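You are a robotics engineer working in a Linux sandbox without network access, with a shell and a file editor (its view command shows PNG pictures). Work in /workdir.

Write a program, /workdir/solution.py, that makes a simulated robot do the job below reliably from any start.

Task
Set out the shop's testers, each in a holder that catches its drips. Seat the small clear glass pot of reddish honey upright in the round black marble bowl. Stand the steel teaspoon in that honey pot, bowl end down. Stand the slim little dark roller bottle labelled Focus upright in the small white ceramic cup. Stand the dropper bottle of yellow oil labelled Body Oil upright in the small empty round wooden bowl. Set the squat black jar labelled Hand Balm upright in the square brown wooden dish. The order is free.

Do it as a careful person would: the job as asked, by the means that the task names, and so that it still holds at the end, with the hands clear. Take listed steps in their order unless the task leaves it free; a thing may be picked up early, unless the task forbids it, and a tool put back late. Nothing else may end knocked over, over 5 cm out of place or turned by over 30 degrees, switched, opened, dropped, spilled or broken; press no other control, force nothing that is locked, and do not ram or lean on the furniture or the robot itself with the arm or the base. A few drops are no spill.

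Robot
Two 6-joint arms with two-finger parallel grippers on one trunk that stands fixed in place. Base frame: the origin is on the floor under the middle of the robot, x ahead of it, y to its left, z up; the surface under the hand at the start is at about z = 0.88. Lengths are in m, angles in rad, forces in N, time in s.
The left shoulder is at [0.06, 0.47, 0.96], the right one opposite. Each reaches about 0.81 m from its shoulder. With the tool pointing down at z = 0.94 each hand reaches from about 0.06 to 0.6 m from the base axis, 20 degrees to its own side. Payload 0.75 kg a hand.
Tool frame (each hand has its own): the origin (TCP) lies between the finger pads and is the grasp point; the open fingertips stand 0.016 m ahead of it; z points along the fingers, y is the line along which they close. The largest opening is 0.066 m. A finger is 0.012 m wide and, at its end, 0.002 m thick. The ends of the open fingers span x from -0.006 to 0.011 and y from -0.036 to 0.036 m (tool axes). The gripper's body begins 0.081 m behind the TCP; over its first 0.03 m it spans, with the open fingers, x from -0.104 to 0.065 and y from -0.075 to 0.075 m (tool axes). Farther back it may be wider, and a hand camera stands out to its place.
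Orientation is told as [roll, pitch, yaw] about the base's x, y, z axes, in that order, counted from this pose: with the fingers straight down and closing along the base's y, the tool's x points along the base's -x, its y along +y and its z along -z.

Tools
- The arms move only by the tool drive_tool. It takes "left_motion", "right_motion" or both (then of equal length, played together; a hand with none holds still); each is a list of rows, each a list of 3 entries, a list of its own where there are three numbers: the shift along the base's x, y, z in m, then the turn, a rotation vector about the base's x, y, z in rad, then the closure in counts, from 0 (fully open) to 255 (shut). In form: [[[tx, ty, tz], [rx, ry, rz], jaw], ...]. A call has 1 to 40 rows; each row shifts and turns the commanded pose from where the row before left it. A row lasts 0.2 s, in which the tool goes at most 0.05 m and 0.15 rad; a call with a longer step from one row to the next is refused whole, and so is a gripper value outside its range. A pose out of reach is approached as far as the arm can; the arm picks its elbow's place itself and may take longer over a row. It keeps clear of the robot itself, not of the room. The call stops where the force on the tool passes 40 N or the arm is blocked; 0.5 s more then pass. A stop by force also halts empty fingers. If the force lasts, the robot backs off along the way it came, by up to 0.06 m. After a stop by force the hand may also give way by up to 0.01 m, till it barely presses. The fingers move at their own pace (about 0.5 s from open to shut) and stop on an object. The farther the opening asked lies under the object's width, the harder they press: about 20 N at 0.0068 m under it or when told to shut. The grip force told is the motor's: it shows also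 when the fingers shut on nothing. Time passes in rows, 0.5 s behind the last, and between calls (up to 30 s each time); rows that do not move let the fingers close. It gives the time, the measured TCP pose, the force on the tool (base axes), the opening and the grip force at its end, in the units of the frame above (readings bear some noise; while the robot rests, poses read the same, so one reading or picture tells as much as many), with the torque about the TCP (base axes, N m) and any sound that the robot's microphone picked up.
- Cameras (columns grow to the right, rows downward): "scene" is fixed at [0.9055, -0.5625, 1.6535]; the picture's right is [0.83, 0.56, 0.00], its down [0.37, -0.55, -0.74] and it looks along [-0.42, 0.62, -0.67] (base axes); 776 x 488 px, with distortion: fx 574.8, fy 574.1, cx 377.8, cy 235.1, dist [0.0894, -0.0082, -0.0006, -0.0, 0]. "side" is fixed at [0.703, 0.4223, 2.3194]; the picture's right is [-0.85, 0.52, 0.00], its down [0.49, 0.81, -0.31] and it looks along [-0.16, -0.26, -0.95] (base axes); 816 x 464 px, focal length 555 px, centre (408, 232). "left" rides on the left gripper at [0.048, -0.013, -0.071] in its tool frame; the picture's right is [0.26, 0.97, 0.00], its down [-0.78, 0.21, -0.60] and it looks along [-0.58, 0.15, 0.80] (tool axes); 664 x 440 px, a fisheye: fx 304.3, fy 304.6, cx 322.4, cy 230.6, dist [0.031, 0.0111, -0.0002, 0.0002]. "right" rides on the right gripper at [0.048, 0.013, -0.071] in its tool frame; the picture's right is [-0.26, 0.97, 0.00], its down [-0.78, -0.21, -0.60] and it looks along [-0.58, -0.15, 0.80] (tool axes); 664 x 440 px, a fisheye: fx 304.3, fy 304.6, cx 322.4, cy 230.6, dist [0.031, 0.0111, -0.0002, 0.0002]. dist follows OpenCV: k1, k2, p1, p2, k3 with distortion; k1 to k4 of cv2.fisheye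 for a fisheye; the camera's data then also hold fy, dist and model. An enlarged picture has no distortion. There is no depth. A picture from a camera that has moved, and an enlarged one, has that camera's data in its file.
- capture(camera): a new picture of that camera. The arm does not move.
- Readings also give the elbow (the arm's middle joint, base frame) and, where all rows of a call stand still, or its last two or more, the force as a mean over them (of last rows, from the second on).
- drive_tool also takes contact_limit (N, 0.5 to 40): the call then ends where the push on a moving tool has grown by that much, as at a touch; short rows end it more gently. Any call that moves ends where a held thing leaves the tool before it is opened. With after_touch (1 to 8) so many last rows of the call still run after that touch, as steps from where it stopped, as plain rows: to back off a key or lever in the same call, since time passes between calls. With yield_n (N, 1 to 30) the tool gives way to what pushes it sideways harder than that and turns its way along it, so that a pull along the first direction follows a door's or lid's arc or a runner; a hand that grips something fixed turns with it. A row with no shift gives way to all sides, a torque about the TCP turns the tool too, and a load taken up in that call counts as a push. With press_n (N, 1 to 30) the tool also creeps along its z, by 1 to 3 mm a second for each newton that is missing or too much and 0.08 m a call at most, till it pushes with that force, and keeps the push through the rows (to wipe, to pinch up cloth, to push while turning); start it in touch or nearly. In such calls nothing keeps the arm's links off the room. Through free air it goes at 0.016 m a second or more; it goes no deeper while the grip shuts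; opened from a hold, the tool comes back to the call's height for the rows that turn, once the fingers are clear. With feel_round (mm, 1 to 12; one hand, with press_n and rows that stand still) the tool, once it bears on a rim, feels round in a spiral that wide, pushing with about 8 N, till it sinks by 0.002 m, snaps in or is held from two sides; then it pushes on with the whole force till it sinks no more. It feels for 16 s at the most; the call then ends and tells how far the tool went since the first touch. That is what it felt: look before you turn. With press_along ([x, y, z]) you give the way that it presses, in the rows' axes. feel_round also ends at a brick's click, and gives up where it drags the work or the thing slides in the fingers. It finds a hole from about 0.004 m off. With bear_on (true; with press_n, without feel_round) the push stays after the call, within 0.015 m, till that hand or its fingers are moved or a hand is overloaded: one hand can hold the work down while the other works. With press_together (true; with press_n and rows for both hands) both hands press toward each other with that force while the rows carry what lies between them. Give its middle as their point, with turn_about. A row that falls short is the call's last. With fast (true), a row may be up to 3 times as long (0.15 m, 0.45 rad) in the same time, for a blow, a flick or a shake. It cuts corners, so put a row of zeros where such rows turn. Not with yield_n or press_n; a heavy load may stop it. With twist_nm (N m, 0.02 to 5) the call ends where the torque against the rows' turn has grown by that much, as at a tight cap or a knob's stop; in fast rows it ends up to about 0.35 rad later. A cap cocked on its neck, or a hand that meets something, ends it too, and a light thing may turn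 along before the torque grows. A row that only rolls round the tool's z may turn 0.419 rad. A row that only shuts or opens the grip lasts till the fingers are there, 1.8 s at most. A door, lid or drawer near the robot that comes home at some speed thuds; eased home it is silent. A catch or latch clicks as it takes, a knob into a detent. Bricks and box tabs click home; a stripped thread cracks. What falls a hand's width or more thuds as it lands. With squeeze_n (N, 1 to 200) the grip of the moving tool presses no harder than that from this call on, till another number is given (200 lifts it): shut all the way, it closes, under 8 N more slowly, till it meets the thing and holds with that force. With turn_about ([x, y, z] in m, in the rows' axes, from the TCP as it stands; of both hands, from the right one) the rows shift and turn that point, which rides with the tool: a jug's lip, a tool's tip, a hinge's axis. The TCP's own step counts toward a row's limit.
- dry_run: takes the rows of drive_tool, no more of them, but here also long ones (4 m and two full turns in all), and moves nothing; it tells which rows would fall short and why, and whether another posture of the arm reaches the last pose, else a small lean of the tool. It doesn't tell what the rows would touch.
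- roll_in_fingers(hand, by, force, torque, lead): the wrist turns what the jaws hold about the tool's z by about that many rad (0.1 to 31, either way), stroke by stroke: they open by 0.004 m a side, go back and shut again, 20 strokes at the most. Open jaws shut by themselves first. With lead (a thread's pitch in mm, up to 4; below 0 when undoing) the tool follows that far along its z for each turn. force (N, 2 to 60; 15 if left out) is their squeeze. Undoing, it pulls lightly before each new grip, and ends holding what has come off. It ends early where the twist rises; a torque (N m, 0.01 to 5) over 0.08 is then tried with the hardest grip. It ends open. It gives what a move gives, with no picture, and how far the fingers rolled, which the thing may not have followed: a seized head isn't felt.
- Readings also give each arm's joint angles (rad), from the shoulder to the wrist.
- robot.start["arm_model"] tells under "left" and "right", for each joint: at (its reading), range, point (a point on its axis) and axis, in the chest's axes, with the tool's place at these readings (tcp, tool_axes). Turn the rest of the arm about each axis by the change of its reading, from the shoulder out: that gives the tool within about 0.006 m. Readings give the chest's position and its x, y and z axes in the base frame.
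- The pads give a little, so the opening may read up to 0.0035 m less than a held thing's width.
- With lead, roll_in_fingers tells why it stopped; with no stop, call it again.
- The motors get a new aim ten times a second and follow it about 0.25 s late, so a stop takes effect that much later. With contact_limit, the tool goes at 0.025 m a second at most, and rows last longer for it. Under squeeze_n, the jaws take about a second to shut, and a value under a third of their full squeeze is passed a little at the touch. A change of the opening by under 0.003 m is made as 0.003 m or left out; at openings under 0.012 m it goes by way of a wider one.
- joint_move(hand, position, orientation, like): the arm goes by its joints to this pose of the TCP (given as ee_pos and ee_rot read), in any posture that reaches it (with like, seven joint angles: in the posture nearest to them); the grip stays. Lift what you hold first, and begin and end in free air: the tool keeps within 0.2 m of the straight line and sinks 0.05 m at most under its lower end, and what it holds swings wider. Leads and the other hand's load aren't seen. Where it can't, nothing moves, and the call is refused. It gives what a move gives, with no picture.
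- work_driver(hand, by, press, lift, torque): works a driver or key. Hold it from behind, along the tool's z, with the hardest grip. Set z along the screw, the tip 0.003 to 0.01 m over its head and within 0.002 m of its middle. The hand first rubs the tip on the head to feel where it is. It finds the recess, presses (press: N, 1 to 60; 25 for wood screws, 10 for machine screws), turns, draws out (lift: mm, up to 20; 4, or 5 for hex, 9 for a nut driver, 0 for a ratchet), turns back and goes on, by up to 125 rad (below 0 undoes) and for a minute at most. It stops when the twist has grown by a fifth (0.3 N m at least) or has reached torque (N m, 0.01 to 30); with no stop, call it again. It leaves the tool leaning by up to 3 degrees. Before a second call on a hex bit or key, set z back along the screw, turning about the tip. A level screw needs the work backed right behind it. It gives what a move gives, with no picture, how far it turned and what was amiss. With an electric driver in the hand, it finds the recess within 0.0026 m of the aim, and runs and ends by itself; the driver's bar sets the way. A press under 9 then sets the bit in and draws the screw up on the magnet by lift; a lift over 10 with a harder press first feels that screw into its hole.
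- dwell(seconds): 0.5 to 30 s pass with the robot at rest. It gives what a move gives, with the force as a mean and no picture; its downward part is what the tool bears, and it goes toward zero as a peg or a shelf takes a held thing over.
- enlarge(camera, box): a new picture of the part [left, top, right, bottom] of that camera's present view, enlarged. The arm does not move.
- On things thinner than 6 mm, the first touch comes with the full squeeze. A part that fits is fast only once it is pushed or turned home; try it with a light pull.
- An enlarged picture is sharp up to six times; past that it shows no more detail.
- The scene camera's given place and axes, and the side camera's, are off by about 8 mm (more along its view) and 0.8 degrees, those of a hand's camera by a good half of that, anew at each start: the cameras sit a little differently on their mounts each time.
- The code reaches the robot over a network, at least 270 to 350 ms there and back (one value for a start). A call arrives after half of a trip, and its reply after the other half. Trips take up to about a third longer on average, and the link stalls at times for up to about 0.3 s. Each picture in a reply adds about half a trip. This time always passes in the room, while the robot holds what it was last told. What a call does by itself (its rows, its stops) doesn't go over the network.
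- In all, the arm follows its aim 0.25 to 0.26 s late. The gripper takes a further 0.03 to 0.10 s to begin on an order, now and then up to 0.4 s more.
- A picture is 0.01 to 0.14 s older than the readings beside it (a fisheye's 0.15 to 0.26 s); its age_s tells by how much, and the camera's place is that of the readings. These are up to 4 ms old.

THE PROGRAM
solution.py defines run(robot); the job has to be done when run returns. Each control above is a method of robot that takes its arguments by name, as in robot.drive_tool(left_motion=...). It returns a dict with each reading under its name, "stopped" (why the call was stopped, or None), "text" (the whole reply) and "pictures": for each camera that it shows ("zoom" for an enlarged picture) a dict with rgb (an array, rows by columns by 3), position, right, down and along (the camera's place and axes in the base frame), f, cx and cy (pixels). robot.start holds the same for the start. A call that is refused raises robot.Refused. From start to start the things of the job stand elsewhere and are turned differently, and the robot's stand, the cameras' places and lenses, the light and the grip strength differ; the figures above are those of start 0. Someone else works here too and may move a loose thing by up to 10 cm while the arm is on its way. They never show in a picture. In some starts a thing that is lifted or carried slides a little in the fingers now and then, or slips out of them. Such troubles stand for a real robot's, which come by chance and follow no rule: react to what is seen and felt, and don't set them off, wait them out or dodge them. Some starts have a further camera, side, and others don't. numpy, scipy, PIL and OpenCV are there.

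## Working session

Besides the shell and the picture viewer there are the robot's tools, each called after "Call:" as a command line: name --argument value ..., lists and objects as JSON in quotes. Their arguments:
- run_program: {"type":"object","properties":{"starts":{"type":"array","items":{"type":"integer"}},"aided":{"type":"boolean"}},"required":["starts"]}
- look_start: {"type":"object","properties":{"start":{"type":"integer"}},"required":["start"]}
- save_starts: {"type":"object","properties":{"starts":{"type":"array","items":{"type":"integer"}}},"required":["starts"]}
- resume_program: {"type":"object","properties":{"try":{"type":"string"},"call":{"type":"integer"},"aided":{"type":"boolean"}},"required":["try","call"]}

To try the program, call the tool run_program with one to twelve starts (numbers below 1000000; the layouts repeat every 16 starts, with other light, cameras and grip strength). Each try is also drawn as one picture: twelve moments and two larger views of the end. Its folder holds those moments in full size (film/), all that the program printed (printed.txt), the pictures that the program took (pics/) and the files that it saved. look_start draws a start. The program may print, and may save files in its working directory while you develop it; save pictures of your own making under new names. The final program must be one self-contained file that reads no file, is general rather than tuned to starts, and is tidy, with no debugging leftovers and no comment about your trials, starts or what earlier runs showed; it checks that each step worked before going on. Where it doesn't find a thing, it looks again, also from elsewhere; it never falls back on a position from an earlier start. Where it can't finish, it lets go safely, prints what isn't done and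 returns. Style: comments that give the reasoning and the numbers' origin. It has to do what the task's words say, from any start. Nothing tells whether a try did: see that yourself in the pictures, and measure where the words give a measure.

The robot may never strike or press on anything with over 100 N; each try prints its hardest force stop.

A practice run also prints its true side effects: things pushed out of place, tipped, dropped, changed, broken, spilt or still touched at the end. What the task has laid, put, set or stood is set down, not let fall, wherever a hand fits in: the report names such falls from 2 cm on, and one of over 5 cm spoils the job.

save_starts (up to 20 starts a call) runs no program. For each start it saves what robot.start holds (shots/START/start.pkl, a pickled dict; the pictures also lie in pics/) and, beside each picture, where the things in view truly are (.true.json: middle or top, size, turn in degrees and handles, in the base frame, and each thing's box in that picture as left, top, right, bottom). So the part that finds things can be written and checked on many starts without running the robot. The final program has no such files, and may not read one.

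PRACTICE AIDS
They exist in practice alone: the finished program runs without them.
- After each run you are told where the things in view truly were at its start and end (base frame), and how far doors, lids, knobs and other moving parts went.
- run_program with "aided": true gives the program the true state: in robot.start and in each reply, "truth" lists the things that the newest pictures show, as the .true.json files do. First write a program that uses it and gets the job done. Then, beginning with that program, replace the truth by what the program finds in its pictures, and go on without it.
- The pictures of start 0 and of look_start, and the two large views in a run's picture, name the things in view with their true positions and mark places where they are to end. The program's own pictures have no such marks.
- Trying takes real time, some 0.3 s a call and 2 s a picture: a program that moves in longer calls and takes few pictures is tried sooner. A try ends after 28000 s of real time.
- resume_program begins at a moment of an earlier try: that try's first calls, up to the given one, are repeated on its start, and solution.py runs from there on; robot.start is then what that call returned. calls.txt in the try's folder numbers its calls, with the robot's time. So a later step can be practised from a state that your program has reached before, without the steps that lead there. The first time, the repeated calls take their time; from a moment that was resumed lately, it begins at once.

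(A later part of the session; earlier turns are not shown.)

Call:
run_program --starts '[48,49,51,53,54,55]'

```text
start 48: the program ran to its end; ended at 669 s after 431 calls; force stops 0; side effects: none; picture: runs/015_start48/film.png
truly, at the start (base frame, m): glass honey pot middle [0.294, 0.081, 0.914], turned 113.0 degrees; black marble bowl top [0.483, 0.052, 0.899], turned -2.0 degrees; roller bottle middle [0.33, -0.07, 0.909], turned -90.0 degrees; cup top [0.508, -0.086, 0.885], turned 55.0 degrees; dropper bottle middle [0.34, 0.18, 0.923], turned -90.0 degrees; small bowl top [0.465, 0.222, 0.887], turned -1.0 degrees; hand balm jar middle [0.31, -0.18, 0.899], turned -90.0 degrees; square wooden dish top [0.45, -0.262, 0.886], turned 95.0 degrees; teaspoon middle [0.37, -0.016, 0.887], turned 92.0 degrees; honey pot top [0.294, 0.081, 0.885], turned 113.0 degrees; carved pedestal tray middle [0.811, 0.291, 0.984], turned -120.0 degrees; dropper cap middle [0.34, 0.18, 0.944], turned -90.0 degrees; salve jar lid middle [0.31, -0.18, 0.915], turned -90.0 degrees; small black cap middle [0.33, -0.07, 0.94], turned -90.0 degrees; square wooden dish middle [0.45, -0.262, 0.89], turned 95.0 degrees; white ceramic cup middle [0.508, -0.086, 0.9], turned 55.0 degrees
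truly, at the end (base frame, m): glass honey pot middle [0.484, 0.051, 0.933], turned 98.0 degrees; black marble bowl top [0.483, 0.052, 0.899], turned -2.0 degrees; roller bottle middle [0.507, -0.086, 0.914], turned -106.0 degrees; cup top [0.508, -0.086, 0.885], turned 55.0 degrees; dropper bottle middle [0.465, 0.221, 0.93], turned -76.0 degrees; small bowl top [0.465, 0.222, 0.887], turned -2.0 degrees; hand balm jar middle [0.45, -0.262, 0.905], turned -112.0 degrees; square wooden dish top [0.45, -0.262, 0.886], turned 94.0 degrees; teaspoon middle [0.498, 0.067, 0.959], turned -131.0 degrees; honey pot top [0.484, 0.051, 0.904], turned 98.0 degrees; carved pedestal tray middle [0.811, 0.291, 0.984], turned -120.0 degrees; dropper cap middle [0.465, 0.221, 0.951], turned -76.0 degrees; salve jar lid middle [0.45, -0.262, 0.921], turned -112.0 degrees; square wooden dish middle [0.45, -0.262, 0.89], turned 94.0 degrees; small wooden bowl middle [0.465, 0.222, 0.901], turned -2.0 degrees; small black cap middle [0.507, -0.086, 0.945], turned -106.0 degrees
All five testers stand in their holders.

start 49: the program ran to its end; ended at 706 s after 428 calls; force stops 0; side effects: none; picture: runs/015_start49/film.png
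truly, at the start (base frame, m): glass honey pot middle [0.413, 0.142, 0.914], turned 8.0 degrees; black marble bowl top [0.612, 0.137, 0.899], turned -161.0 degrees; roller bottle middle [0.43, -0.02, 0.909], turned -90.0 degrees; cup top [0.574, -0.057, 0.885], turned 36.0 degrees; dropper bottle middle [0.44, 0.23, 0.923], turned -90.0 degrees; small bowl top [0.56, 0.323, 0.887], turned -18.0 degrees; hand balm jar middle [0.41, -0.13, 0.899], turned -90.0 degrees; square wooden dish top [0.424, -0.221, 0.886], turned -29.0 degrees; teaspoon middle [0.367, -0.01, 0.887], turned -87.0 degrees; honey pot top [0.413, 0.142, 0.885], turned 8.0 degrees; carved pedestal tray middle [0.911, 0.341, 0.984], turned -120.0 degrees; small black cap middle [0.43, -0.02, 0.94], turned -90.0 degrees; salve jar lid middle [0.41, -0.13, 0.915], turned -90.0 degrees; dropper cap middle [0.44, 0.23, 0.944], turned -90.0 degrees; square wooden dish middle [0.424, -0.221, 0.89], turned -29.0 degrees; white ceramic cup middle [0.574, -0.057, 0.9], turned 36.0 degrees
truly, at the end (base frame, m): glass honey pot middle [0.608, 0.138, 0.933], turned -11.0 degrees; black marble bowl top [0.612, 0.137, 0.899], turned -161.0 degrees; roller bottle middle [0.573, -0.057, 0.914], turned -84.0 degrees; cup top [0.573, -0.057, 0.885], turned 36.0 degrees; dropper bottle middle [0.56, 0.323, 0.93], turned -75.0 degrees; small bowl top [0.56, 0.323, 0.887], turned -18.0 degrees; hand balm jar middle [0.425, -0.22, 0.905], turned -143.0 degrees; square wooden dish top [0.424, -0.221, 0.886], turned -29.0 degrees; teaspoon middle [0.626, 0.126, 0.959], turned 148.0 degrees; honey pot top [0.608, 0.138, 0.904], turned -11.0 degrees; carved pedestal tray middle [0.911, 0.341, 0.984], turned -120.0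 degrees; salve jar lid middle [0.425, -0.22, 0.921], turned -143.0 degrees; square wooden dish middle [0.424, -0.221, 0.89], turned -29.0 degrees
truly, parts that move: kitchen scale tare button slides from 0 (shut) to 2 (open) mm: -0 at the start, -0 to -0 on the way, -0 at the end
All five testers stand in their holders.

start 51: the program ran to its end; ended at 690 s after 431 calls; force stops 0; side effects: none; picture: runs/015_start51/film.png
truly, at the start (base frame, m): glass honey pot middle [0.334, -0.022, 0.914], turned 86.0 degrees; black marble bowl top [0.512, -0.008, 0.899], turned -10.0 degrees; roller bottle middle [0.33, -0.17, 0.909], turned -90.0 degrees; cup top [0.455, -0.22, 0.885], turned 152.0 degrees; dropper bottle middle [0.34, 0.08, 0.923], turned -90.0 degrees; small bowl top [0.429, 0.17, 0.887], turned -83.0 degrees; hand balm jar middle [0.31, -0.28, 0.899], turned -90.0 degrees; square wooden dish top [0.482, -0.333, 0.886], turned -104.0 degrees; teaspoon middle [0.316, -0.111, 0.887], turned 161.0 degrees; honey pot top [0.334, -0.022, 0.885], turned 86.0 degrees; carved pedestal tray middle [0.811, 0.191, 0.984], turned -120.0 degrees; dropper cap middle [0.34, 0.08, 0.944], turned -90.0 degrees; small black cap middle [0.33, -0.17, 0.94], turned -90.0 degrees; salve jar lid middle [0.31, -0.28, 0.915], turned -90.0 degrees; small wooden bowl middle [0.429, 0.17, 0.901], turned -83.0 degrees; white ceramic cup middle [0.455, -0.22, 0.9], turned 152.0 degrees
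truly, at the end (base frame, m): glass honey pot middle [0.512, -0.009, 0.933], turned 73.0 degrees; black marble bowl top [0.512, -0.008, 0.899], turned -10.0 degrees; roller bottle middle [0.456, -0.22, 0.914], turned -125.0 degrees; cup top [0.455, -0.22, 0.885], turned 153.0 degrees; dropper bottle middle [0.428, 0.17, 0.93], turned -74.0 degrees; small bowl top [0.429, 0.17, 0.887], turned -83.0 degrees; hand balm jar middle [0.481, -0.333, 0.905], turned -109.0 degrees; square wooden dish top [0.482, -0.333, 0.886], turned -104.0 degrees; teaspoon middle [0.528, 0.005, 0.959], turned -138.0 degrees; honey pot top [0.512, -0.009, 0.904], turned 73.0 degrees; carved pedestal tray middle [0.811, 0.191, 0.984], turned -120.0 degrees; dropper cap middle [0.428, 0.17, 0.951], turned -74.0 degrees; small black cap middle [0.456, -0.22, 0.945], turned -125.0 degrees; small wooden bowl middle [0.429, 0.17, 0.901], turned -83.0 degrees; white ceramic cup middle [0.455, -0.22, 0.9], turned 153.0 degrees; salve jar lid middle [0.481, -0.333, 0.921], turned -109.0 degrees
All five testers stand in their holders.

start 53: the program ran to its end; ended at 686 s after 423 calls; force stops 0; side effects: none; picture: runs/015_start53/film.png
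truly, at the start (base frame, m): glass honey pot middle [0.337, 0.05, 0.914], turned -22.0 degrees; black marble bowl top [0.493, 0.047, 0.899], turned 43.0 degrees; roller bottle middle [0.33, -0.12, 0.909], turned -90.0 degrees; cup top [0.464, -0.153, 0.885], turned 8.0 degrees; dropper bottle middle [0.34, 0.13, 0.923], turned -90.0 degrees; small bowl top [0.378, 0.251, 0.887], turned 22.0 degrees; hand balm jar middle [0.31, -0.23, 0.899], turned -90.0 degrees; square wooden dish top [0.428, -0.275, 0.886], turned -55.0 degrees; teaspoon middle [0.261, -0.023, 0.887], turned 95.0 degrees; honey pot top [0.337, 0.05, 0.885], turned -22.0 degrees; carved pedestal tray middle [0.811, 0.241, 0.984], turned -120.0 degrees; dropper cap middle [0.34, 0.13, 0.944], turned -90.0 degrees; small black cap middle [0.33, -0.12, 0.94], turned -90.0 degrees; salve jar lid middle [0.31, -0.23, 0.915], turned -90.0 degrees; small wooden bowl middle [0.378, 0.251, 0.901], turned 22.0 degrees; white ceramic cup middle [0.464, -0.153, 0.9], turned 8.0 degrees
truly, at the end (base frame, m): glass honey pot middle [0.492, 0.048, 0.933], turned -99.0 degrees; black marble bowl top [0.493, 0.047, 0.899], turned 43.0 degrees; roller bottle middle [0.464, -0.152, 0.914], turned -105.0 degrees; cup top [0.464, -0.153, 0.885], turned 8.0 degrees; dropper bottle middle [0.379, 0.251, 0.93], turned -74.0 degrees; small bowl top [0.378, 0.251, 0.887], turned 22.0 degrees; hand balm jar middle [0.428, -0.275, 0.905], turned -106.0 degrees; square wooden dish top [0.428, -0.275, 0.886], turned -55.0 degrees; teaspoon middle [0.513, 0.044, 0.959], turned 164.0 degrees; honey pot top [0.492, 0.048, 0.904], turned -99.0 degrees; carved pedestal tray middle [0.811, 0.241, 0.984], turned -120.0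 degrees; dropper cap middle [0.379, 0.251, 0.951], turned -74.0 degrees; small wooden bowl middle [0.378, 0.251, 0.901], turned 22.0 degrees; salve jar lid middle [0.428, -0.275, 0.921], turned -106.0 degrees; small black cap middle [0.464, -0.152, 0.945], turned -105.0 degrees; square wooden dish middle [0.428, -0.275, 0.89], turned -55.0 degrees
All five testers stand in their holders.

start 54: the program ran to its end; ended at 694 s after 426 calls; force stops 0; side effects: none; picture: runs/015_start54/film.png
truly, at the start (base frame, m): glass honey pot middle [0.362, 0.04, 0.914], turned -134.0 degrees; black marble bowl top [0.513, 0.009, 0.899], turned 165.0 degrees; roller bottle middle [0.33, -0.12, 0.909], turned -90.0 degrees; cup top [0.439, -0.158, 0.885], turned -6.0 degrees; dropper bottle middle [0.34, 0.13, 0.923], turned -90.0 degrees; small bowl top [0.429, 0.263, 0.887], turned -58.0 degrees; hand balm jar middle [0.31, -0.23, 0.899], turned -90.0 degrees; square wooden dish top [0.398, -0.392, 0.886], turned -97.0 degrees; teaspoon middle [0.269, 0.018, 0.887], turned -92.0 degrees; honey pot top [0.362, 0.04, 0.885], turned -134.0 degrees; carved pedestal tray middle [0.811, 0.241, 0.984], turned -120.0 degrees; small black cap middle [0.33, -0.12, 0.94], turned -90.0 degrees; dropper cap middle [0.34, 0.13, 0.944], turned -90.0 degrees; salve jar lid middle [0.31, -0.23, 0.915], turned -90.0 degrees; white ceramic cup middle [0.439, -0.158, 0.9], turned -6.0 degrees; black marble bowl middle [0.513, 0.009, 0.902], turned 165.0 degrees
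truly, at the end (base frame, m): glass honey pot middle [0.512, 0.006, 0.933], turned -146.0 degrees; black marble bowl top [0.513, 0.009, 0.899], turned 165.0 degrees; roller bottle middle [0.441, -0.158, 0.914], turned -104.0 degrees; cup top [0.439, -0.158, 0.885], turned -6.0 degrees; dropper bottle middle [0.429, 0.264, 0.93], turned -68.0 degrees; small bowl top [0.429, 0.263, 0.887], turned -58.0 degrees; hand balm jar middle [0.398, -0.392, 0.905], turned -121.0 degrees; square wooden dish top [0.398, -0.392, 0.886], turned -97.0 degrees; teaspoon middle [0.527, -0.008, 0.959], turned 137.0 degrees; honey pot top [0.512, 0.006, 0.904], turned -146.0 degrees; carved pedestal tray middle [0.811, 0.241, 0.984], turned -120.0 degrees; dropper cap middle [0.429, 0.264, 0.951], turned -68.0 degrees; small black cap middle [0.441, -0.158, 0.945], turned -104.0 degrees; small wooden bowl middle [0.429, 0.263, 0.901], turned -58.0 degrees; salve jar lid middle [0.398, -0.392, 0.921], turned -121.0 degrees; white ceramic cup middle [0.439, -0.158, 0.9], turned -6.0 degrees
All five testers stand in their holders.

start 55: the program ran to its end; ended at 684 s after 431 calls; force stops 0; side effects: none; picture: runs/015_start55/film.png
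truly, at the start (base frame, m): glass honey pot middle [0.359, 0.029, 0.914], turned 50.0 degrees; black marble bowl top [0.499, 0.064, 0.899], turned 100.0 degrees; roller bottle middle [0.33, -0.12, 0.909], turned -90.0 degrees; cup top [0.469, -0.127, 0.885], turned -179.0 degrees; dropper bottle middle [0.34, 0.13, 0.923], turned -90.0 degrees; small bowl top [0.412, 0.272, 0.887], turned -153.0 degrees; hand balm jar middle [0.31, -0.23, 0.899], turned -90.0 degrees; square wooden dish top [0.469, -0.258, 0.886], turned 143.0 degrees; teaspoon middle [0.278, -0.048, 0.887], turned 80.0 degrees; honey pot top [0.359, 0.029, 0.885], turned 50.0 degrees; carved pedestal tray middle [0.811, 0.241, 0.984], turned -120.0 degrees; dropper cap middle [0.34, 0.13, 0.944], turned -90.0 degrees; small black cap middle [0.33, -0.12, 0.94], turned -90.0 degrees; salve jar lid middle [0.31, -0.23, 0.915], turned -90.0 degrees; white ceramic cup middle [0.469, -0.127, 0.9], turned -179.0 degrees; square wooden dish middle [0.469, -0.258, 0.89], turned 143.0 degrees
truly, at the end (base frame, m): glass honey pot middle [0.497, 0.065, 0.933], turned -8.0 degrees; black marble bowl top [0.499, 0.064, 0.899], turned 100.0 degrees; roller bottle middle [0.471, -0.126, 0.914], turned -103.0 degrees; cup top [0.469, -0.127, 0.885], turned -179.0 degrees; dropper bottle middle [0.409, 0.273, 0.93], turned -69.0 degrees; small bowl top [0.412, 0.272, 0.887], turned -153.0 degrees; hand balm jar middle [0.469, -0.257, 0.905], turned -106.0 degrees; square wooden dish top [0.469, -0.258, 0.886], turned 143.0 degrees; teaspoon middle [0.515, 0.076, 0.959], turned -149.0 degrees; honey pot top [0.497, 0.065, 0.904], turned -8.0 degrees; carved pedestal tray middle [0.811, 0.241, 0.984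], turned -120.0 degrees; dropper cap middle [0.409, 0.273, 0.951], turned -69.0 degrees; small wooden bowl middle [0.412, 0.272, 0.901], turned -153.0 degrees; small black cap middle [0.471, -0.126, 0.945], turned -103.0 degrees; salve jar lid middle [0.469, -0.257, 0.921], turned -106.0 degrees; white ceramic cup middle [0.469, -0.127, 0.9], turned -179.0 degrees
All five testers stand in their holders.
```

```bash
cd /workdir && python final.py && cp final_solution.py solution.py && wc -l solution.py && python -c "import ast;ast.parse(open('solution.py').read());print('ok')" && sed -n 1,140p solution.py
```

```text
unused ['_', '__init__', 'run'] lines 1752 False
1752 solution.py
ok
"""Sets out the shop's testers, each in its holder.

The readings of this robot are several degrees off, so the program first calibrates itself on the
grain of the table, which the fixed cameras and the hand cameras all see.  Things are found by
colour and then measured by fitting their known outlines.  Each is moved with a grasp that is
planned for reach and clearance, and is checked in fresh pictures before and after every step.

Lengths are in m and angles in rad unless a table says mm.  A pose is a 4 x 4 matrix.  An "aim" is
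(x, y, z, yaw, tilt) of the point between the fingertips, with the closing line kept level: the
fingers lean from straight down by `tilt` toward the direction `yaw`.
"""
from collections import namedtuple
from functools import cached_property, partial

import cv2
import numpy as np
from scipy.ndimage import maximum_filter1d
from scipy.optimize import least_squares
from scipy.spatial import ConvexHull
from scipy.spatial.transform import Rotation

MM = 0.001
DEG = np.pi / 180
TABLE_Z = 0.88                            # from the robot's description; calibration refines it
WORK_AREA = (0.22, 0.70, -0.56, 0.46)     # x and y limits of what the hands can reach on the table
SIDES = {"left": 1, "right": -1}          # sign of y on each arm's own side


class Trouble(Exception):
    """A step did not work; the caller looks again and retries, or gives the step up."""


# ---------------------------------------------------------------------------------------------
# Geometry
# ---------------------------------------------------------------------------------------------

def pose(rotation=None, place=(0, 0, 0)):
    out = np.eye(4)
    if rotation is not None:
        out[:3, :3] = rotation
    out[:3, 3] = place
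    return out


def turn(vector):
    return Rotation.from_rotvec(vector).as_matrix()


def turn_y(angle):
    c, s = np.cos(angle), np.sin(angle)
    return np.array([[c, 0, s], [0, 1, 0], [-s, 0, c]])


def turn_z(angle):
    c, s = np.cos(angle), np.sin(angle)
    return np.array([[c, -s, 0], [s, c, 0], [0, 0, 1]])


def nudged(frame, change):
    """The pose turned about its own origin by change[:3] and shifted by change[3:]."""
    return pose(turn(change[:3]) @ frame[:3, :3], frame[:3, 3] + change[3:])


def apply(frame, points):
    return np.asarray(points) @ frame[:3, :3].T + frame[:3, 3]


def inverse(frame):
    return pose(frame[:3, :3].T, -frame[:3, :3].T @ frame[:3, 3])


def unit(vectors):
    return vectors / (np.linalg.norm(vectors, axis=-1, keepdims=True) + 1e-12)


def wrap(angle):
    return (angle + np.pi) % (2 * np.pi) - np.pi


def ramp(values, zero, one):
    return np.clip((values - zero) / (one - zero), 0, 1)


def grid(*axes):
    return np.stack(np.meshgrid(*axes, indexing="ij"), -1).reshape(-1, len(axes))


def first(entry):
    return entry[0]


def blur(image, sigma):
    return cv2.GaussianBlur(image, (0, 0), sigma)


def lookup(image, pixels):
    """Bilinear samples of an image at an (n, m, 2) array of pixel places; 0 outside it."""
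    pixels = pixels.astype(np.float32)
    return cv2.remap(image, pixels[..., 0], pixels[..., 1], cv2.INTER_LINEAR)


class Solid:
    """A convex body that can hide things; a vessel hides nothing that is seen through its mouth."""

    def __init__(self, points, vessel=False):
        self.points = points
        self.faces = np.unique(ConvexHull(points, qhull_options="QJ").equations.round(4), axis=0)
        self.mouth = (self.faces[:, 2] > 0.99) & vessel

    def hides(self, eye, points):
        near = self.faces[:, :3] @ eye + self.faces[:, 3]
        far = points @ self.faces[:, :3].T + self.faces[:, 3]
        crossing = near / (near - far + 1e-12)
        enters = np.where(near > 0, np.where(far > 0, 2, crossing), 0)
        leaves = np.where((near <= 0) & (far > 0), crossing, 1).min(1)
        return (enters.max(1) < leaves) & ~(self.mouth[enters.argmax(1)] & (leaves == 1))


# ---------------------------------------------------------------------------------------------
# Arms
# ---------------------------------------------------------------------------------------------

FULL_OPENING = 0.066
# The 10 mm wide fingertips lie 3.5 mm off the tool's axis (measured in the hand cameras).  The
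# fingers converge toward their ends, so they pinch just behind these.
PINCH = np.array([3.5, 0, 12]) * MM
# The joints are soft and have friction (waist to wrist, measured with the wrist 0.4 m out).  Each
# rests SAG beyond its command, and moves only once the command leads it by PLAY more.  At the
# shoulder, a change of direction would otherwise cost the hand 15 mm of its way.
SAG = np.array([0, 1.28, 0.2, 0, 0, 0]) * DEG
PLAY = np.array([0.1, 0.88, 0.38, 0.1, 0.2, 0.1]) * DEG


def tool_pose(aim):
    rotation = turn_z(aim[3]) @ turn_y(np.pi - aim[4])
    return pose(rotation, aim[:3] - rotation @ PINCH)


def at_height(aim, z):
    return np.r_[aim[:2], z, aim[3:]]
```

Call:
run_program --starts '[56,57,58,59,60,61]'

```text
start 56: the program ran to its end; ended at 679 s after 428 calls; force stops 0; side effects: none; picture: runs/016_start56/film.png
truly, at the start (base frame, m): glass honey pot middle [0.379, -0.002, 0.914], turned -94.0 degrees; black marble bowl top [0.5, 0.05, 0.899], turned -90.0 degrees; roller bottle middle [0.33, -0.07, 0.909], turned -90.0 degrees; cup top [0.484, -0.084, 0.885], turned -117.0 degrees; dropper bottle middle [0.34, 0.18, 0.923], turned -90.0 degrees; small bowl top [0.445, 0.208, 0.887], turned -152.0 degrees; hand balm jar middle [0.31, -0.18, 0.899], turned -90.0 degrees; square wooden dish top [0.513, -0.215, 0.886], turned 147.0 degrees; teaspoon middle [0.28, 0.017, 0.887], turned 86.0 degrees; honey pot top [0.379, -0.002, 0.885], turned -94.0 degrees; carved pedestal tray middle [0.811, 0.291, 0.984], turned -120.0 degrees; small black cap middle [0.33, -0.07, 0.94], turned -90.0 degrees; dropper cap middle [0.34, 0.18, 0.944], turned -90.0 degrees; salve jar lid middle [0.31, -0.18, 0.915], turned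 -90.0 degrees; small wooden bowl middle [0.445, 0.208, 0.901], turned -152.0 degrees; white ceramic cup middle [0.484, -0.084, 0.9], turned -117.0 degrees
truly, at the end (base frame, m): glass honey pot middle [0.501, 0.048, 0.933], turned -102.0 degrees; black marble bowl top [0.5, 0.05, 0.899], turned -90.0 degrees; roller bottle middle [0.485, -0.083, 0.914], turned -105.0 degrees; cup top [0.484, -0.084, 0.885], turned -117.0 degrees; dropper bottle middle [0.444, 0.208, 0.93], turned -79.0 degrees; small bowl top [0.445, 0.208, 0.887], turned -152.0 degrees; hand balm jar middle [0.512, -0.215, 0.905], turned -110.0 degrees; square wooden dish top [0.513, -0.215, 0.886], turned 147.0 degrees; teaspoon middle [0.521, 0.045, 0.959], turned 165.0 degrees; honey pot top [0.501, 0.048, 0.904], turned -102.0 degrees; carved pedestal tray middle [0.811, 0.291, 0.984], turned -120.0 degrees; dropper cap middle [0.444, 0.208, 0.951], turned -79.0 degrees; small wooden bowl middle [0.445, 0.208, 0.901], turned -152.0 degrees; small black cap middle [0.485, -0.083, 0.945], turned -105.0 degrees; salve jar lid middle [0.512, -0.215, 0.921], turned -110.0 degrees; white ceramic cup middle [0.484, -0.084, 0.9], turned -117.0 degrees
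All five testers stand in their holders.

start 57: the program ran to its end; ended at 666 s after 437 calls; force stops 0; side effects: none; picture: runs/016_start57/film.png
truly, at the start (base frame, m): glass honey pot middle [0.339, 0.085, 0.914], turned 72.0 degrees; black marble bowl top [0.463, 0.053, 0.899], turned 89.0 degrees; roller bottle middle [0.33, -0.07, 0.909], turned -90.0 degrees; cup top [0.408, -0.108, 0.885], turned -143.0 degrees; dropper bottle middle [0.34, 0.18, 0.923], turned -90.0 degrees; small bowl top [0.451, 0.208, 0.887], turned -75.0 degrees; hand balm jar middle [0.31, -0.18, 0.899], turned -90.0 degrees; square wooden dish top [0.412, -0.314, 0.886], turned 104.0 degrees; teaspoon middle [0.305, 0.007, 0.887], turned 0.0 degrees; honey pot top [0.339, 0.085, 0.885], turned 72.0 degrees; carved pedestal tray middle [0.811, 0.291, 0.984], turned -120.0 degrees; dropper cap middle [0.34, 0.18, 0.944], turned -90.0 degrees; small black cap middle [0.33, -0.07, 0.94], turned -90.0 degrees; salve jar lid middle [0.31, -0.18, 0.915], turned -90.0 degrees; white ceramic cup middle [0.408, -0.108, 0.9], turned -143.0 degrees; small wooden bowl middle [0.451, 0.208, 0.901], turned -75.0 degrees
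truly, at the end (base frame, m): glass honey pot middle [0.462, 0.055, 0.933], turned 11.0 degrees; black marble bowl top [0.463, 0.053, 0.899], turned 89.0 degrees; roller bottle middle [0.408, -0.108, 0.914], turned -101.0 degrees; cup top [0.408, -0.108, 0.885], turned -143.0 degrees; dropper bottle middle [0.451, 0.207, 0.93], turned -75.0 degrees; small bowl top [0.451, 0.208, 0.887], turned -75.0 degrees; hand balm jar middle [0.411, -0.314, 0.905], turned -115.0 degrees; square wooden dish top [0.412, -0.314, 0.886], turned 104.0 degrees; teaspoon middle [0.475, 0.038, 0.959], turned 132.0 degrees; honey pot top [0.462, 0.055, 0.904], turned 11.0 degrees; carved pedestal tray middle [0.811, 0.291, 0.984], turned -120.0 degrees; small black cap middle [0.408, -0.108, 0.945], turned -101.0 degrees; dropper cap middle [0.451, 0.207, 0.951], turned -75.0 degrees; salve jar lid middle [0.411, -0.314, 0.921], turned -115.0 degrees; white ceramic cup middle [0.408, -0.108, 0.9], turned -143.0 degrees; square wooden dish middle [0.412, -0.314, 0.89], turned 104.0 degrees
All five testers stand in their holders.

start 58: the program ran to its end; ended at 762 s after 468 calls; force stops 0; side effects: none; picture: runs/016_start58/film.png
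truly, at the start (base frame, m): glass honey pot middle [0.306, 0.104, 0.914], turned 21.0 degrees; black marble bowl top [0.491, 0.031, 0.899], turned -18.0 degrees; roller bottle middle [0.33, -0.07, 0.909], turned -90.0 degrees; cup top [0.468, -0.115, 0.885], turned -2.0 degrees; dropper bottle middle [0.34, 0.18, 0.923], turned -90.0 degrees; small bowl top [0.442, 0.242, 0.887], turned -125.0 degrees; hand balm jar middle [0.31, -0.18, 0.899], turned -90.0 degrees; square wooden dish top [0.473, -0.261, 0.886], turned 175.0 degrees; teaspoon middle [0.268, -0.041, 0.887], turned 70.0 degrees; honey pot top [0.306, 0.104, 0.885], turned 21.0 degrees; carved pedestal tray middle [0.811, 0.291, 0.984], turned -120.0 degrees; dropper cap middle [0.34, 0.18, 0.944], turned -90.0 degrees; small black cap middle [0.33, -0.07, 0.94], turned -90.0 degrees; salve jar lid middle [0.31, -0.18, 0.915], turned -90.0 degrees; small wooden bowl middle [0.442, 0.242, 0.901], turned -125.0 degrees; white ceramic cup middle [0.468, -0.115, 0.9], turned -2.0 degrees
truly, at the end (base frame, m): glass honey pot middle [0.489, 0.033, 0.933], turned -29.0 degrees; black marble bowl top [0.491, 0.031, 0.899], turned -18.0 degrees; roller bottle middle [0.468, -0.115, 0.914], turned -96.0 degrees; cup top [0.468, -0.115, 0.885], turned -2.0 degrees; dropper bottle middle [0.442, 0.242, 0.93], turned -75.0 degrees; small bowl top [0.442, 0.242, 0.887], turned -125.0 degrees; hand balm jar middle [0.471, -0.261, 0.905], turned -112.0 degrees; square wooden dish top [0.473, -0.261, 0.886], turned 175.0 degrees; teaspoon middle [0.503, 0.05, 0.96], turned -147.0 degrees; honey pot top [0.489, 0.033, 0.904], turned -29.0 degrees; carved pedestal tray middle [0.811, 0.291, 0.984], turned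 -120.0 degrees; dropper cap middle [0.442, 0.242, 0.951], turned -75.0 degrees; small black cap middle [0.468, -0.115, 0.945], turned -96.0 degrees; small wooden bowl middle [0.442, 0.242, 0.901], turned -125.0 degrees; salve jar lid middle [0.471, -0.261, 0.921], turned -112.0 degrees; white ceramic cup middle [0.468, -0.115, 0.9], turned -2.0 degrees
truly, parts that move: right pine drawer slides from 0 (shut) to 100 (open) mm: 90 at the start, 90 to 90 on the way, 90 at the end
Looking again: the teaspoon has been moved.
All five testers stand in their holders.

start 59: the program ran to its end; ended at 676 s after 422 calls; force stops 0; side effects: none; picture: runs/016_start59/film.png
truly, at the start (base frame, m): glass honey pot middle [0.358, 0.005, 0.914], turned -68.0 degrees; black marble bowl top [0.55, -0.05, 0.899], turned -90.0 degrees; roller bottle middle [0.38, -0.17, 0.909], turned -90.0 degrees; cup top [0.475, -0.177, 0.885], turned -8.0 degrees; dropper bottle middle [0.39, 0.08, 0.923], turned -90.0 degrees; small bowl top [0.476, 0.212, 0.887], turned 40.0 degrees; hand balm jar middle [0.36, -0.28, 0.899], turned -90.0 degrees; square wooden dish top [0.471, -0.327, 0.886], turned 117.0 degrees; teaspoon middle [0.392, -0.084, 0.887], turned -4.0 degrees; honey pot top [0.358, 0.005, 0.885], turned -68.0 degrees; carved pedestal tray middle [0.861, 0.191, 0.984], turned -120.0 degrees; dropper cap middle [0.39, 0.08, 0.944], turned -90.0 degrees; small black cap middle [0.38, -0.17, 0.94], turned -90.0 degrees; salve jar lid middle [0.36, -0.28, 0.915], turned -90.0 degrees; white ceramic cup middle [0.475, -0.177, 0.9], turned -8.0 degrees; small wooden bowl middle [0.476, 0.212, 0.901], turned 40.0 degrees
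truly, at the end (base frame, m): glass honey pot middle [0.551, -0.05, 0.933], turned -85.0 degrees; black marble bowl top [0.55, -0.05, 0.899], turned -90.0 degrees; roller bottle middle [0.475, -0.177, 0.914], turned -98.0 degrees; cup top [0.475, -0.177, 0.885], turned -8.0 degrees; dropper bottle middle [0.475, 0.213, 0.93], turned -72.0 degrees; small bowl top [0.476, 0.212, 0.887], turned 40.0 degrees; hand balm jar middle [0.472, -0.326, 0.905], turned -104.0 degrees; square wooden dish top [0.471, -0.327, 0.886], turned 117.0 degrees; teaspoon middle [0.567, -0.037, 0.959], turned -139.0 degrees; honey pot top [0.551, -0.05, 0.904], turned -85.0 degrees; carved pedestal tray middle [0.861, 0.191, 0.984], turned -120.0 degrees; dropper cap middle [0.475, 0.213, 0.951], turned -72.0 degrees; small black cap middle [0.475, -0.177, 0.945], turned -98.0 degrees; white ceramic cup middle [0.475, -0.177, 0.9], turned -8.0 degrees; small wooden bowl middle [0.476, 0.212, 0.901], turned 40.0 degrees; salve jar lid middle [0.472, -0.326, 0.921], turned -104.0 degrees
All five testers stand in their holders.

start 60: the program ran to its end; ended at 683 s after 434 calls; force stops 0; side effects: none; picture: runs/016_start60/film.png
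truly, at the start (base frame, m): glass honey pot middle [0.373, 0.049, 0.914], turned 64.0 degrees; black marble bowl top [0.544, 0.034, 0.899], turned 160.0 degrees; roller bottle middle [0.38, -0.12, 0.909], turned -90.0 degrees; cup top [0.566, -0.128, 0.885], turned -180.0 degrees; dropper bottle middle [0.39, 0.13, 0.923], turned -90.0 degrees; small bowl top [0.504, 0.289, 0.887], turned -139.0 degrees; hand balm jar middle [0.36, -0.23, 0.899], turned -90.0 degrees; square wooden dish top [0.56, -0.291, 0.886], turned -91.0 degrees; teaspoon middle [0.318, -0.082, 0.887], turned -72.0 degrees; honey pot top [0.373, 0.049, 0.885], turned 64.0 degrees; carved pedestal tray middle [0.861, 0.241, 0.984], turned -120.0 degrees; small black cap middle [0.38, -0.12, 0.94], turned -90.0 degrees; dropper cap middle [0.39, 0.13, 0.944], turned -90.0 degrees; salve jar lid middle [0.36, -0.23, 0.915], turned -90.0 degrees; white ceramic cup middle [0.566, -0.128, 0.9], turned -180.0 degrees; square wooden dish middle [0.56, -0.291, 0.89], turned -91.0 degrees
truly, at the end (base frame, m): glass honey pot middle [0.543, 0.038, 0.933], turned 15.0 degrees; black marble bowl top [0.544, 0.034, 0.899], turned 160.0 degrees; roller bottle middle [0.566, -0.127, 0.914], turned -104.0 degrees; cup top [0.566, -0.128, 0.885], turned 180.0 degrees; dropper bottle middle [0.503, 0.29, 0.93], turned -66.0 degrees; small bowl top [0.504, 0.289, 0.887], turned -139.0 degrees; hand balm jar middle [0.559, -0.292, 0.905], turned -109.0 degrees; square wooden dish top [0.56, -0.291, 0.886], turned -91.0 degrees; teaspoon middle [0.555, 0.021, 0.959], turned 123.0 degrees; honey pot top [0.543, 0.038, 0.904], turned 15.0 degrees; carved pedestal tray middle [0.861, 0.241, 0.984], turned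 -120.0 degrees; dropper cap middle [0.503, 0.29, 0.951], turned -66.0 degrees
All five testers stand in their holders.

start 61: the program ran to its end; ended at 651 s after 415 calls; force stops 0; side effects: none; picture: runs/016_start61/film.png
truly, at the start (base frame, m): glass honey pot middle [0.318, 0.041, 0.914], turned 1.0 degrees; black marble bowl top [0.5, 0.0, 0.899], turned -90.0 degrees; roller bottle middle [0.33, -0.12, 0.909], turned -90.0 degrees; cup top [0.504, -0.145, 0.885], turned 82.0 degrees; dropper bottle middle [0.34, 0.13, 0.923], turned -90.0 degrees; small bowl top [0.436, 0.263, 0.887], turned 77.0 degrees; hand balm jar middle [0.31, -0.23, 0.899], turned -90.0 degrees; square wooden dish top [0.463, -0.284, 0.886], turned 107.0 degrees; teaspoon middle [0.283, -0.104, 0.887], turned -93.0 degrees; honey pot top [0.318, 0.041, 0.885], turned 1.0 degrees; carved pedestal tray middle [0.811, 0.241, 0.984], turned -120.0 degrees; dropper cap middle [0.34, 0.13, 0.944], turned -90.0 degrees; salve jar lid middle [0.31, -0.23, 0.915], turned -90.0 degrees; small black cap middle [0.33, -0.12, 0.94], turned -90.0 degrees; square wooden dish middle [0.463, -0.284, 0.89], turned 107.0 degrees; white ceramic cup middle [0.504, -0.145, 0.9], turned 82.0 degrees
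truly, at the end (base frame, m): glass honey pot middle [0.499, -0.002, 0.933], turned -16.0 degrees; black marble bowl top [0.5, 0.0, 0.899], turned -90.0 degrees; roller bottle middle [0.504, -0.145, 0.914], turned -107.0 degrees; cup top [0.504, -0.145, 0.885], turned 82.0 degrees; dropper bottle middle [0.436, 0.263, 0.93], turned -68.0 degrees; small bowl top [0.436, 0.263, 0.887], turned 77.0 degrees; hand balm jar middle [0.461, -0.285, 0.905], turned -109.0 degrees; square wooden dish top [0.462, -0.284, 0.886], turned 107.0 degrees; teaspoon middle [0.512, 0.015, 0.959], turned -130.0 degrees; honey pot top [0.499, -0.002, 0.904], turned -16.0 degrees; carved pedestal tray middle [0.811, 0.241, 0.984], turned -120.0 degrees; dropper cap middle [0.436, 0.263, 0.951], turned -68.0 degrees; small wooden bowl middle [0.436, 0.263, 0.901], turned 77.0 degrees; salve jar lid middle [0.461, -0.285, 0.921], turned -109.0 degrees; square wooden dish middle [0.462, -0.284, 0.89], turned 107.0 degrees; small black cap middle [0.504, -0.145, 0.945], turned -107.0 degrees
All five testers stand in their holders.
```

View /workdir/runs/016_start58/film.png

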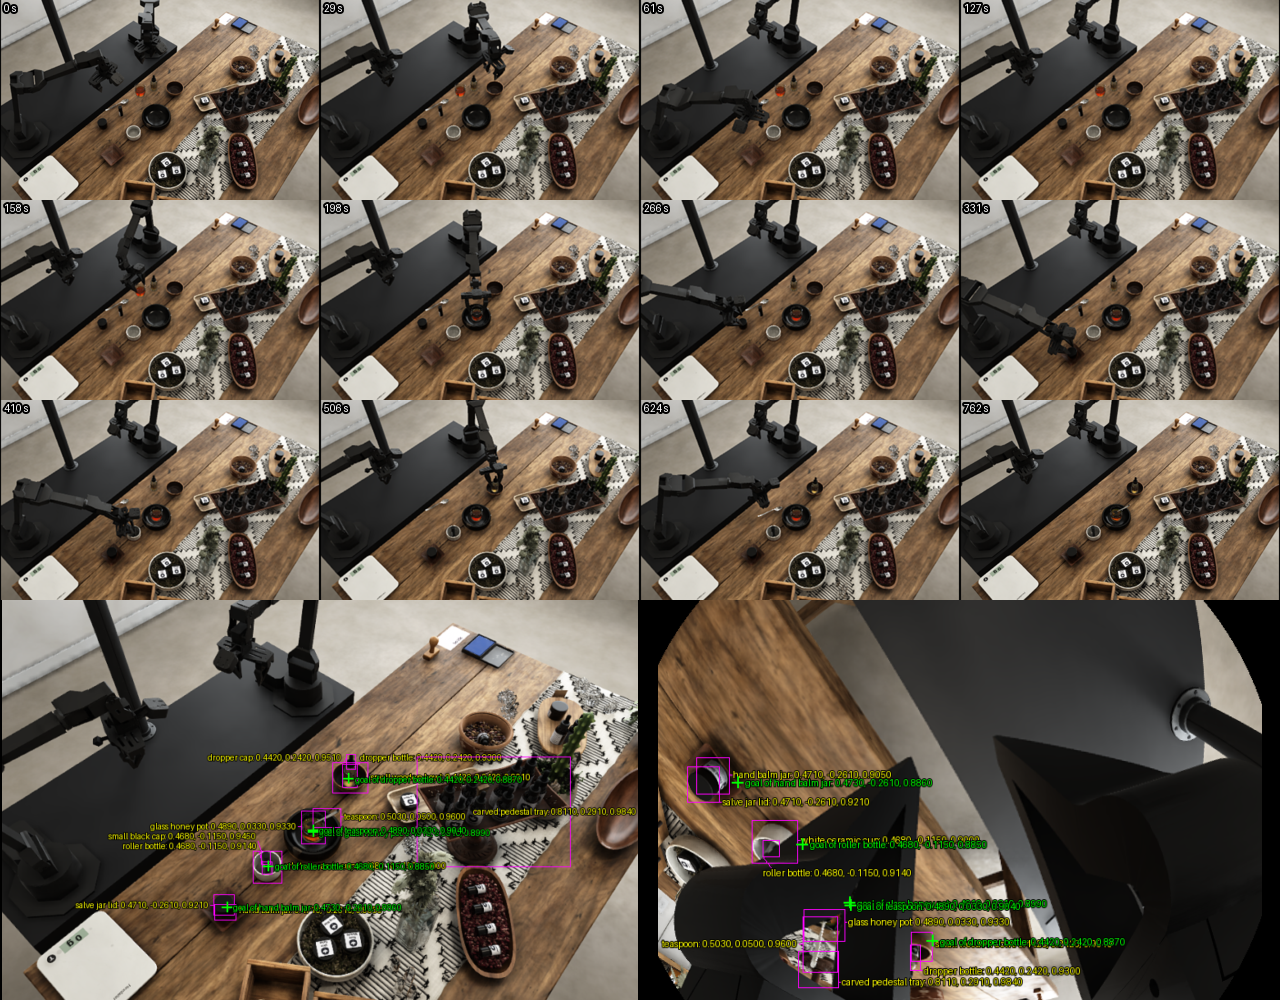

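```bash
cd /workdir && cat runs/016_start58/printed.txt && ls runs/016_start58 runs/016_start58/film
```

```text
Looking again: the teaspoon has been moved.
All five testers stand in their holders.
runs/016_start58:
calls.txt
film
film.png
pics
printed.txt
solution.py

runs/016_start58/film:
00_0s.png
01_29s.png
02_61s.png
03_127s.png
04_158s.png
05_198s.png
06_266s.png
07_331s.png
08_410s.png
09_506s.png
10_624s.png
11_762s.png
```

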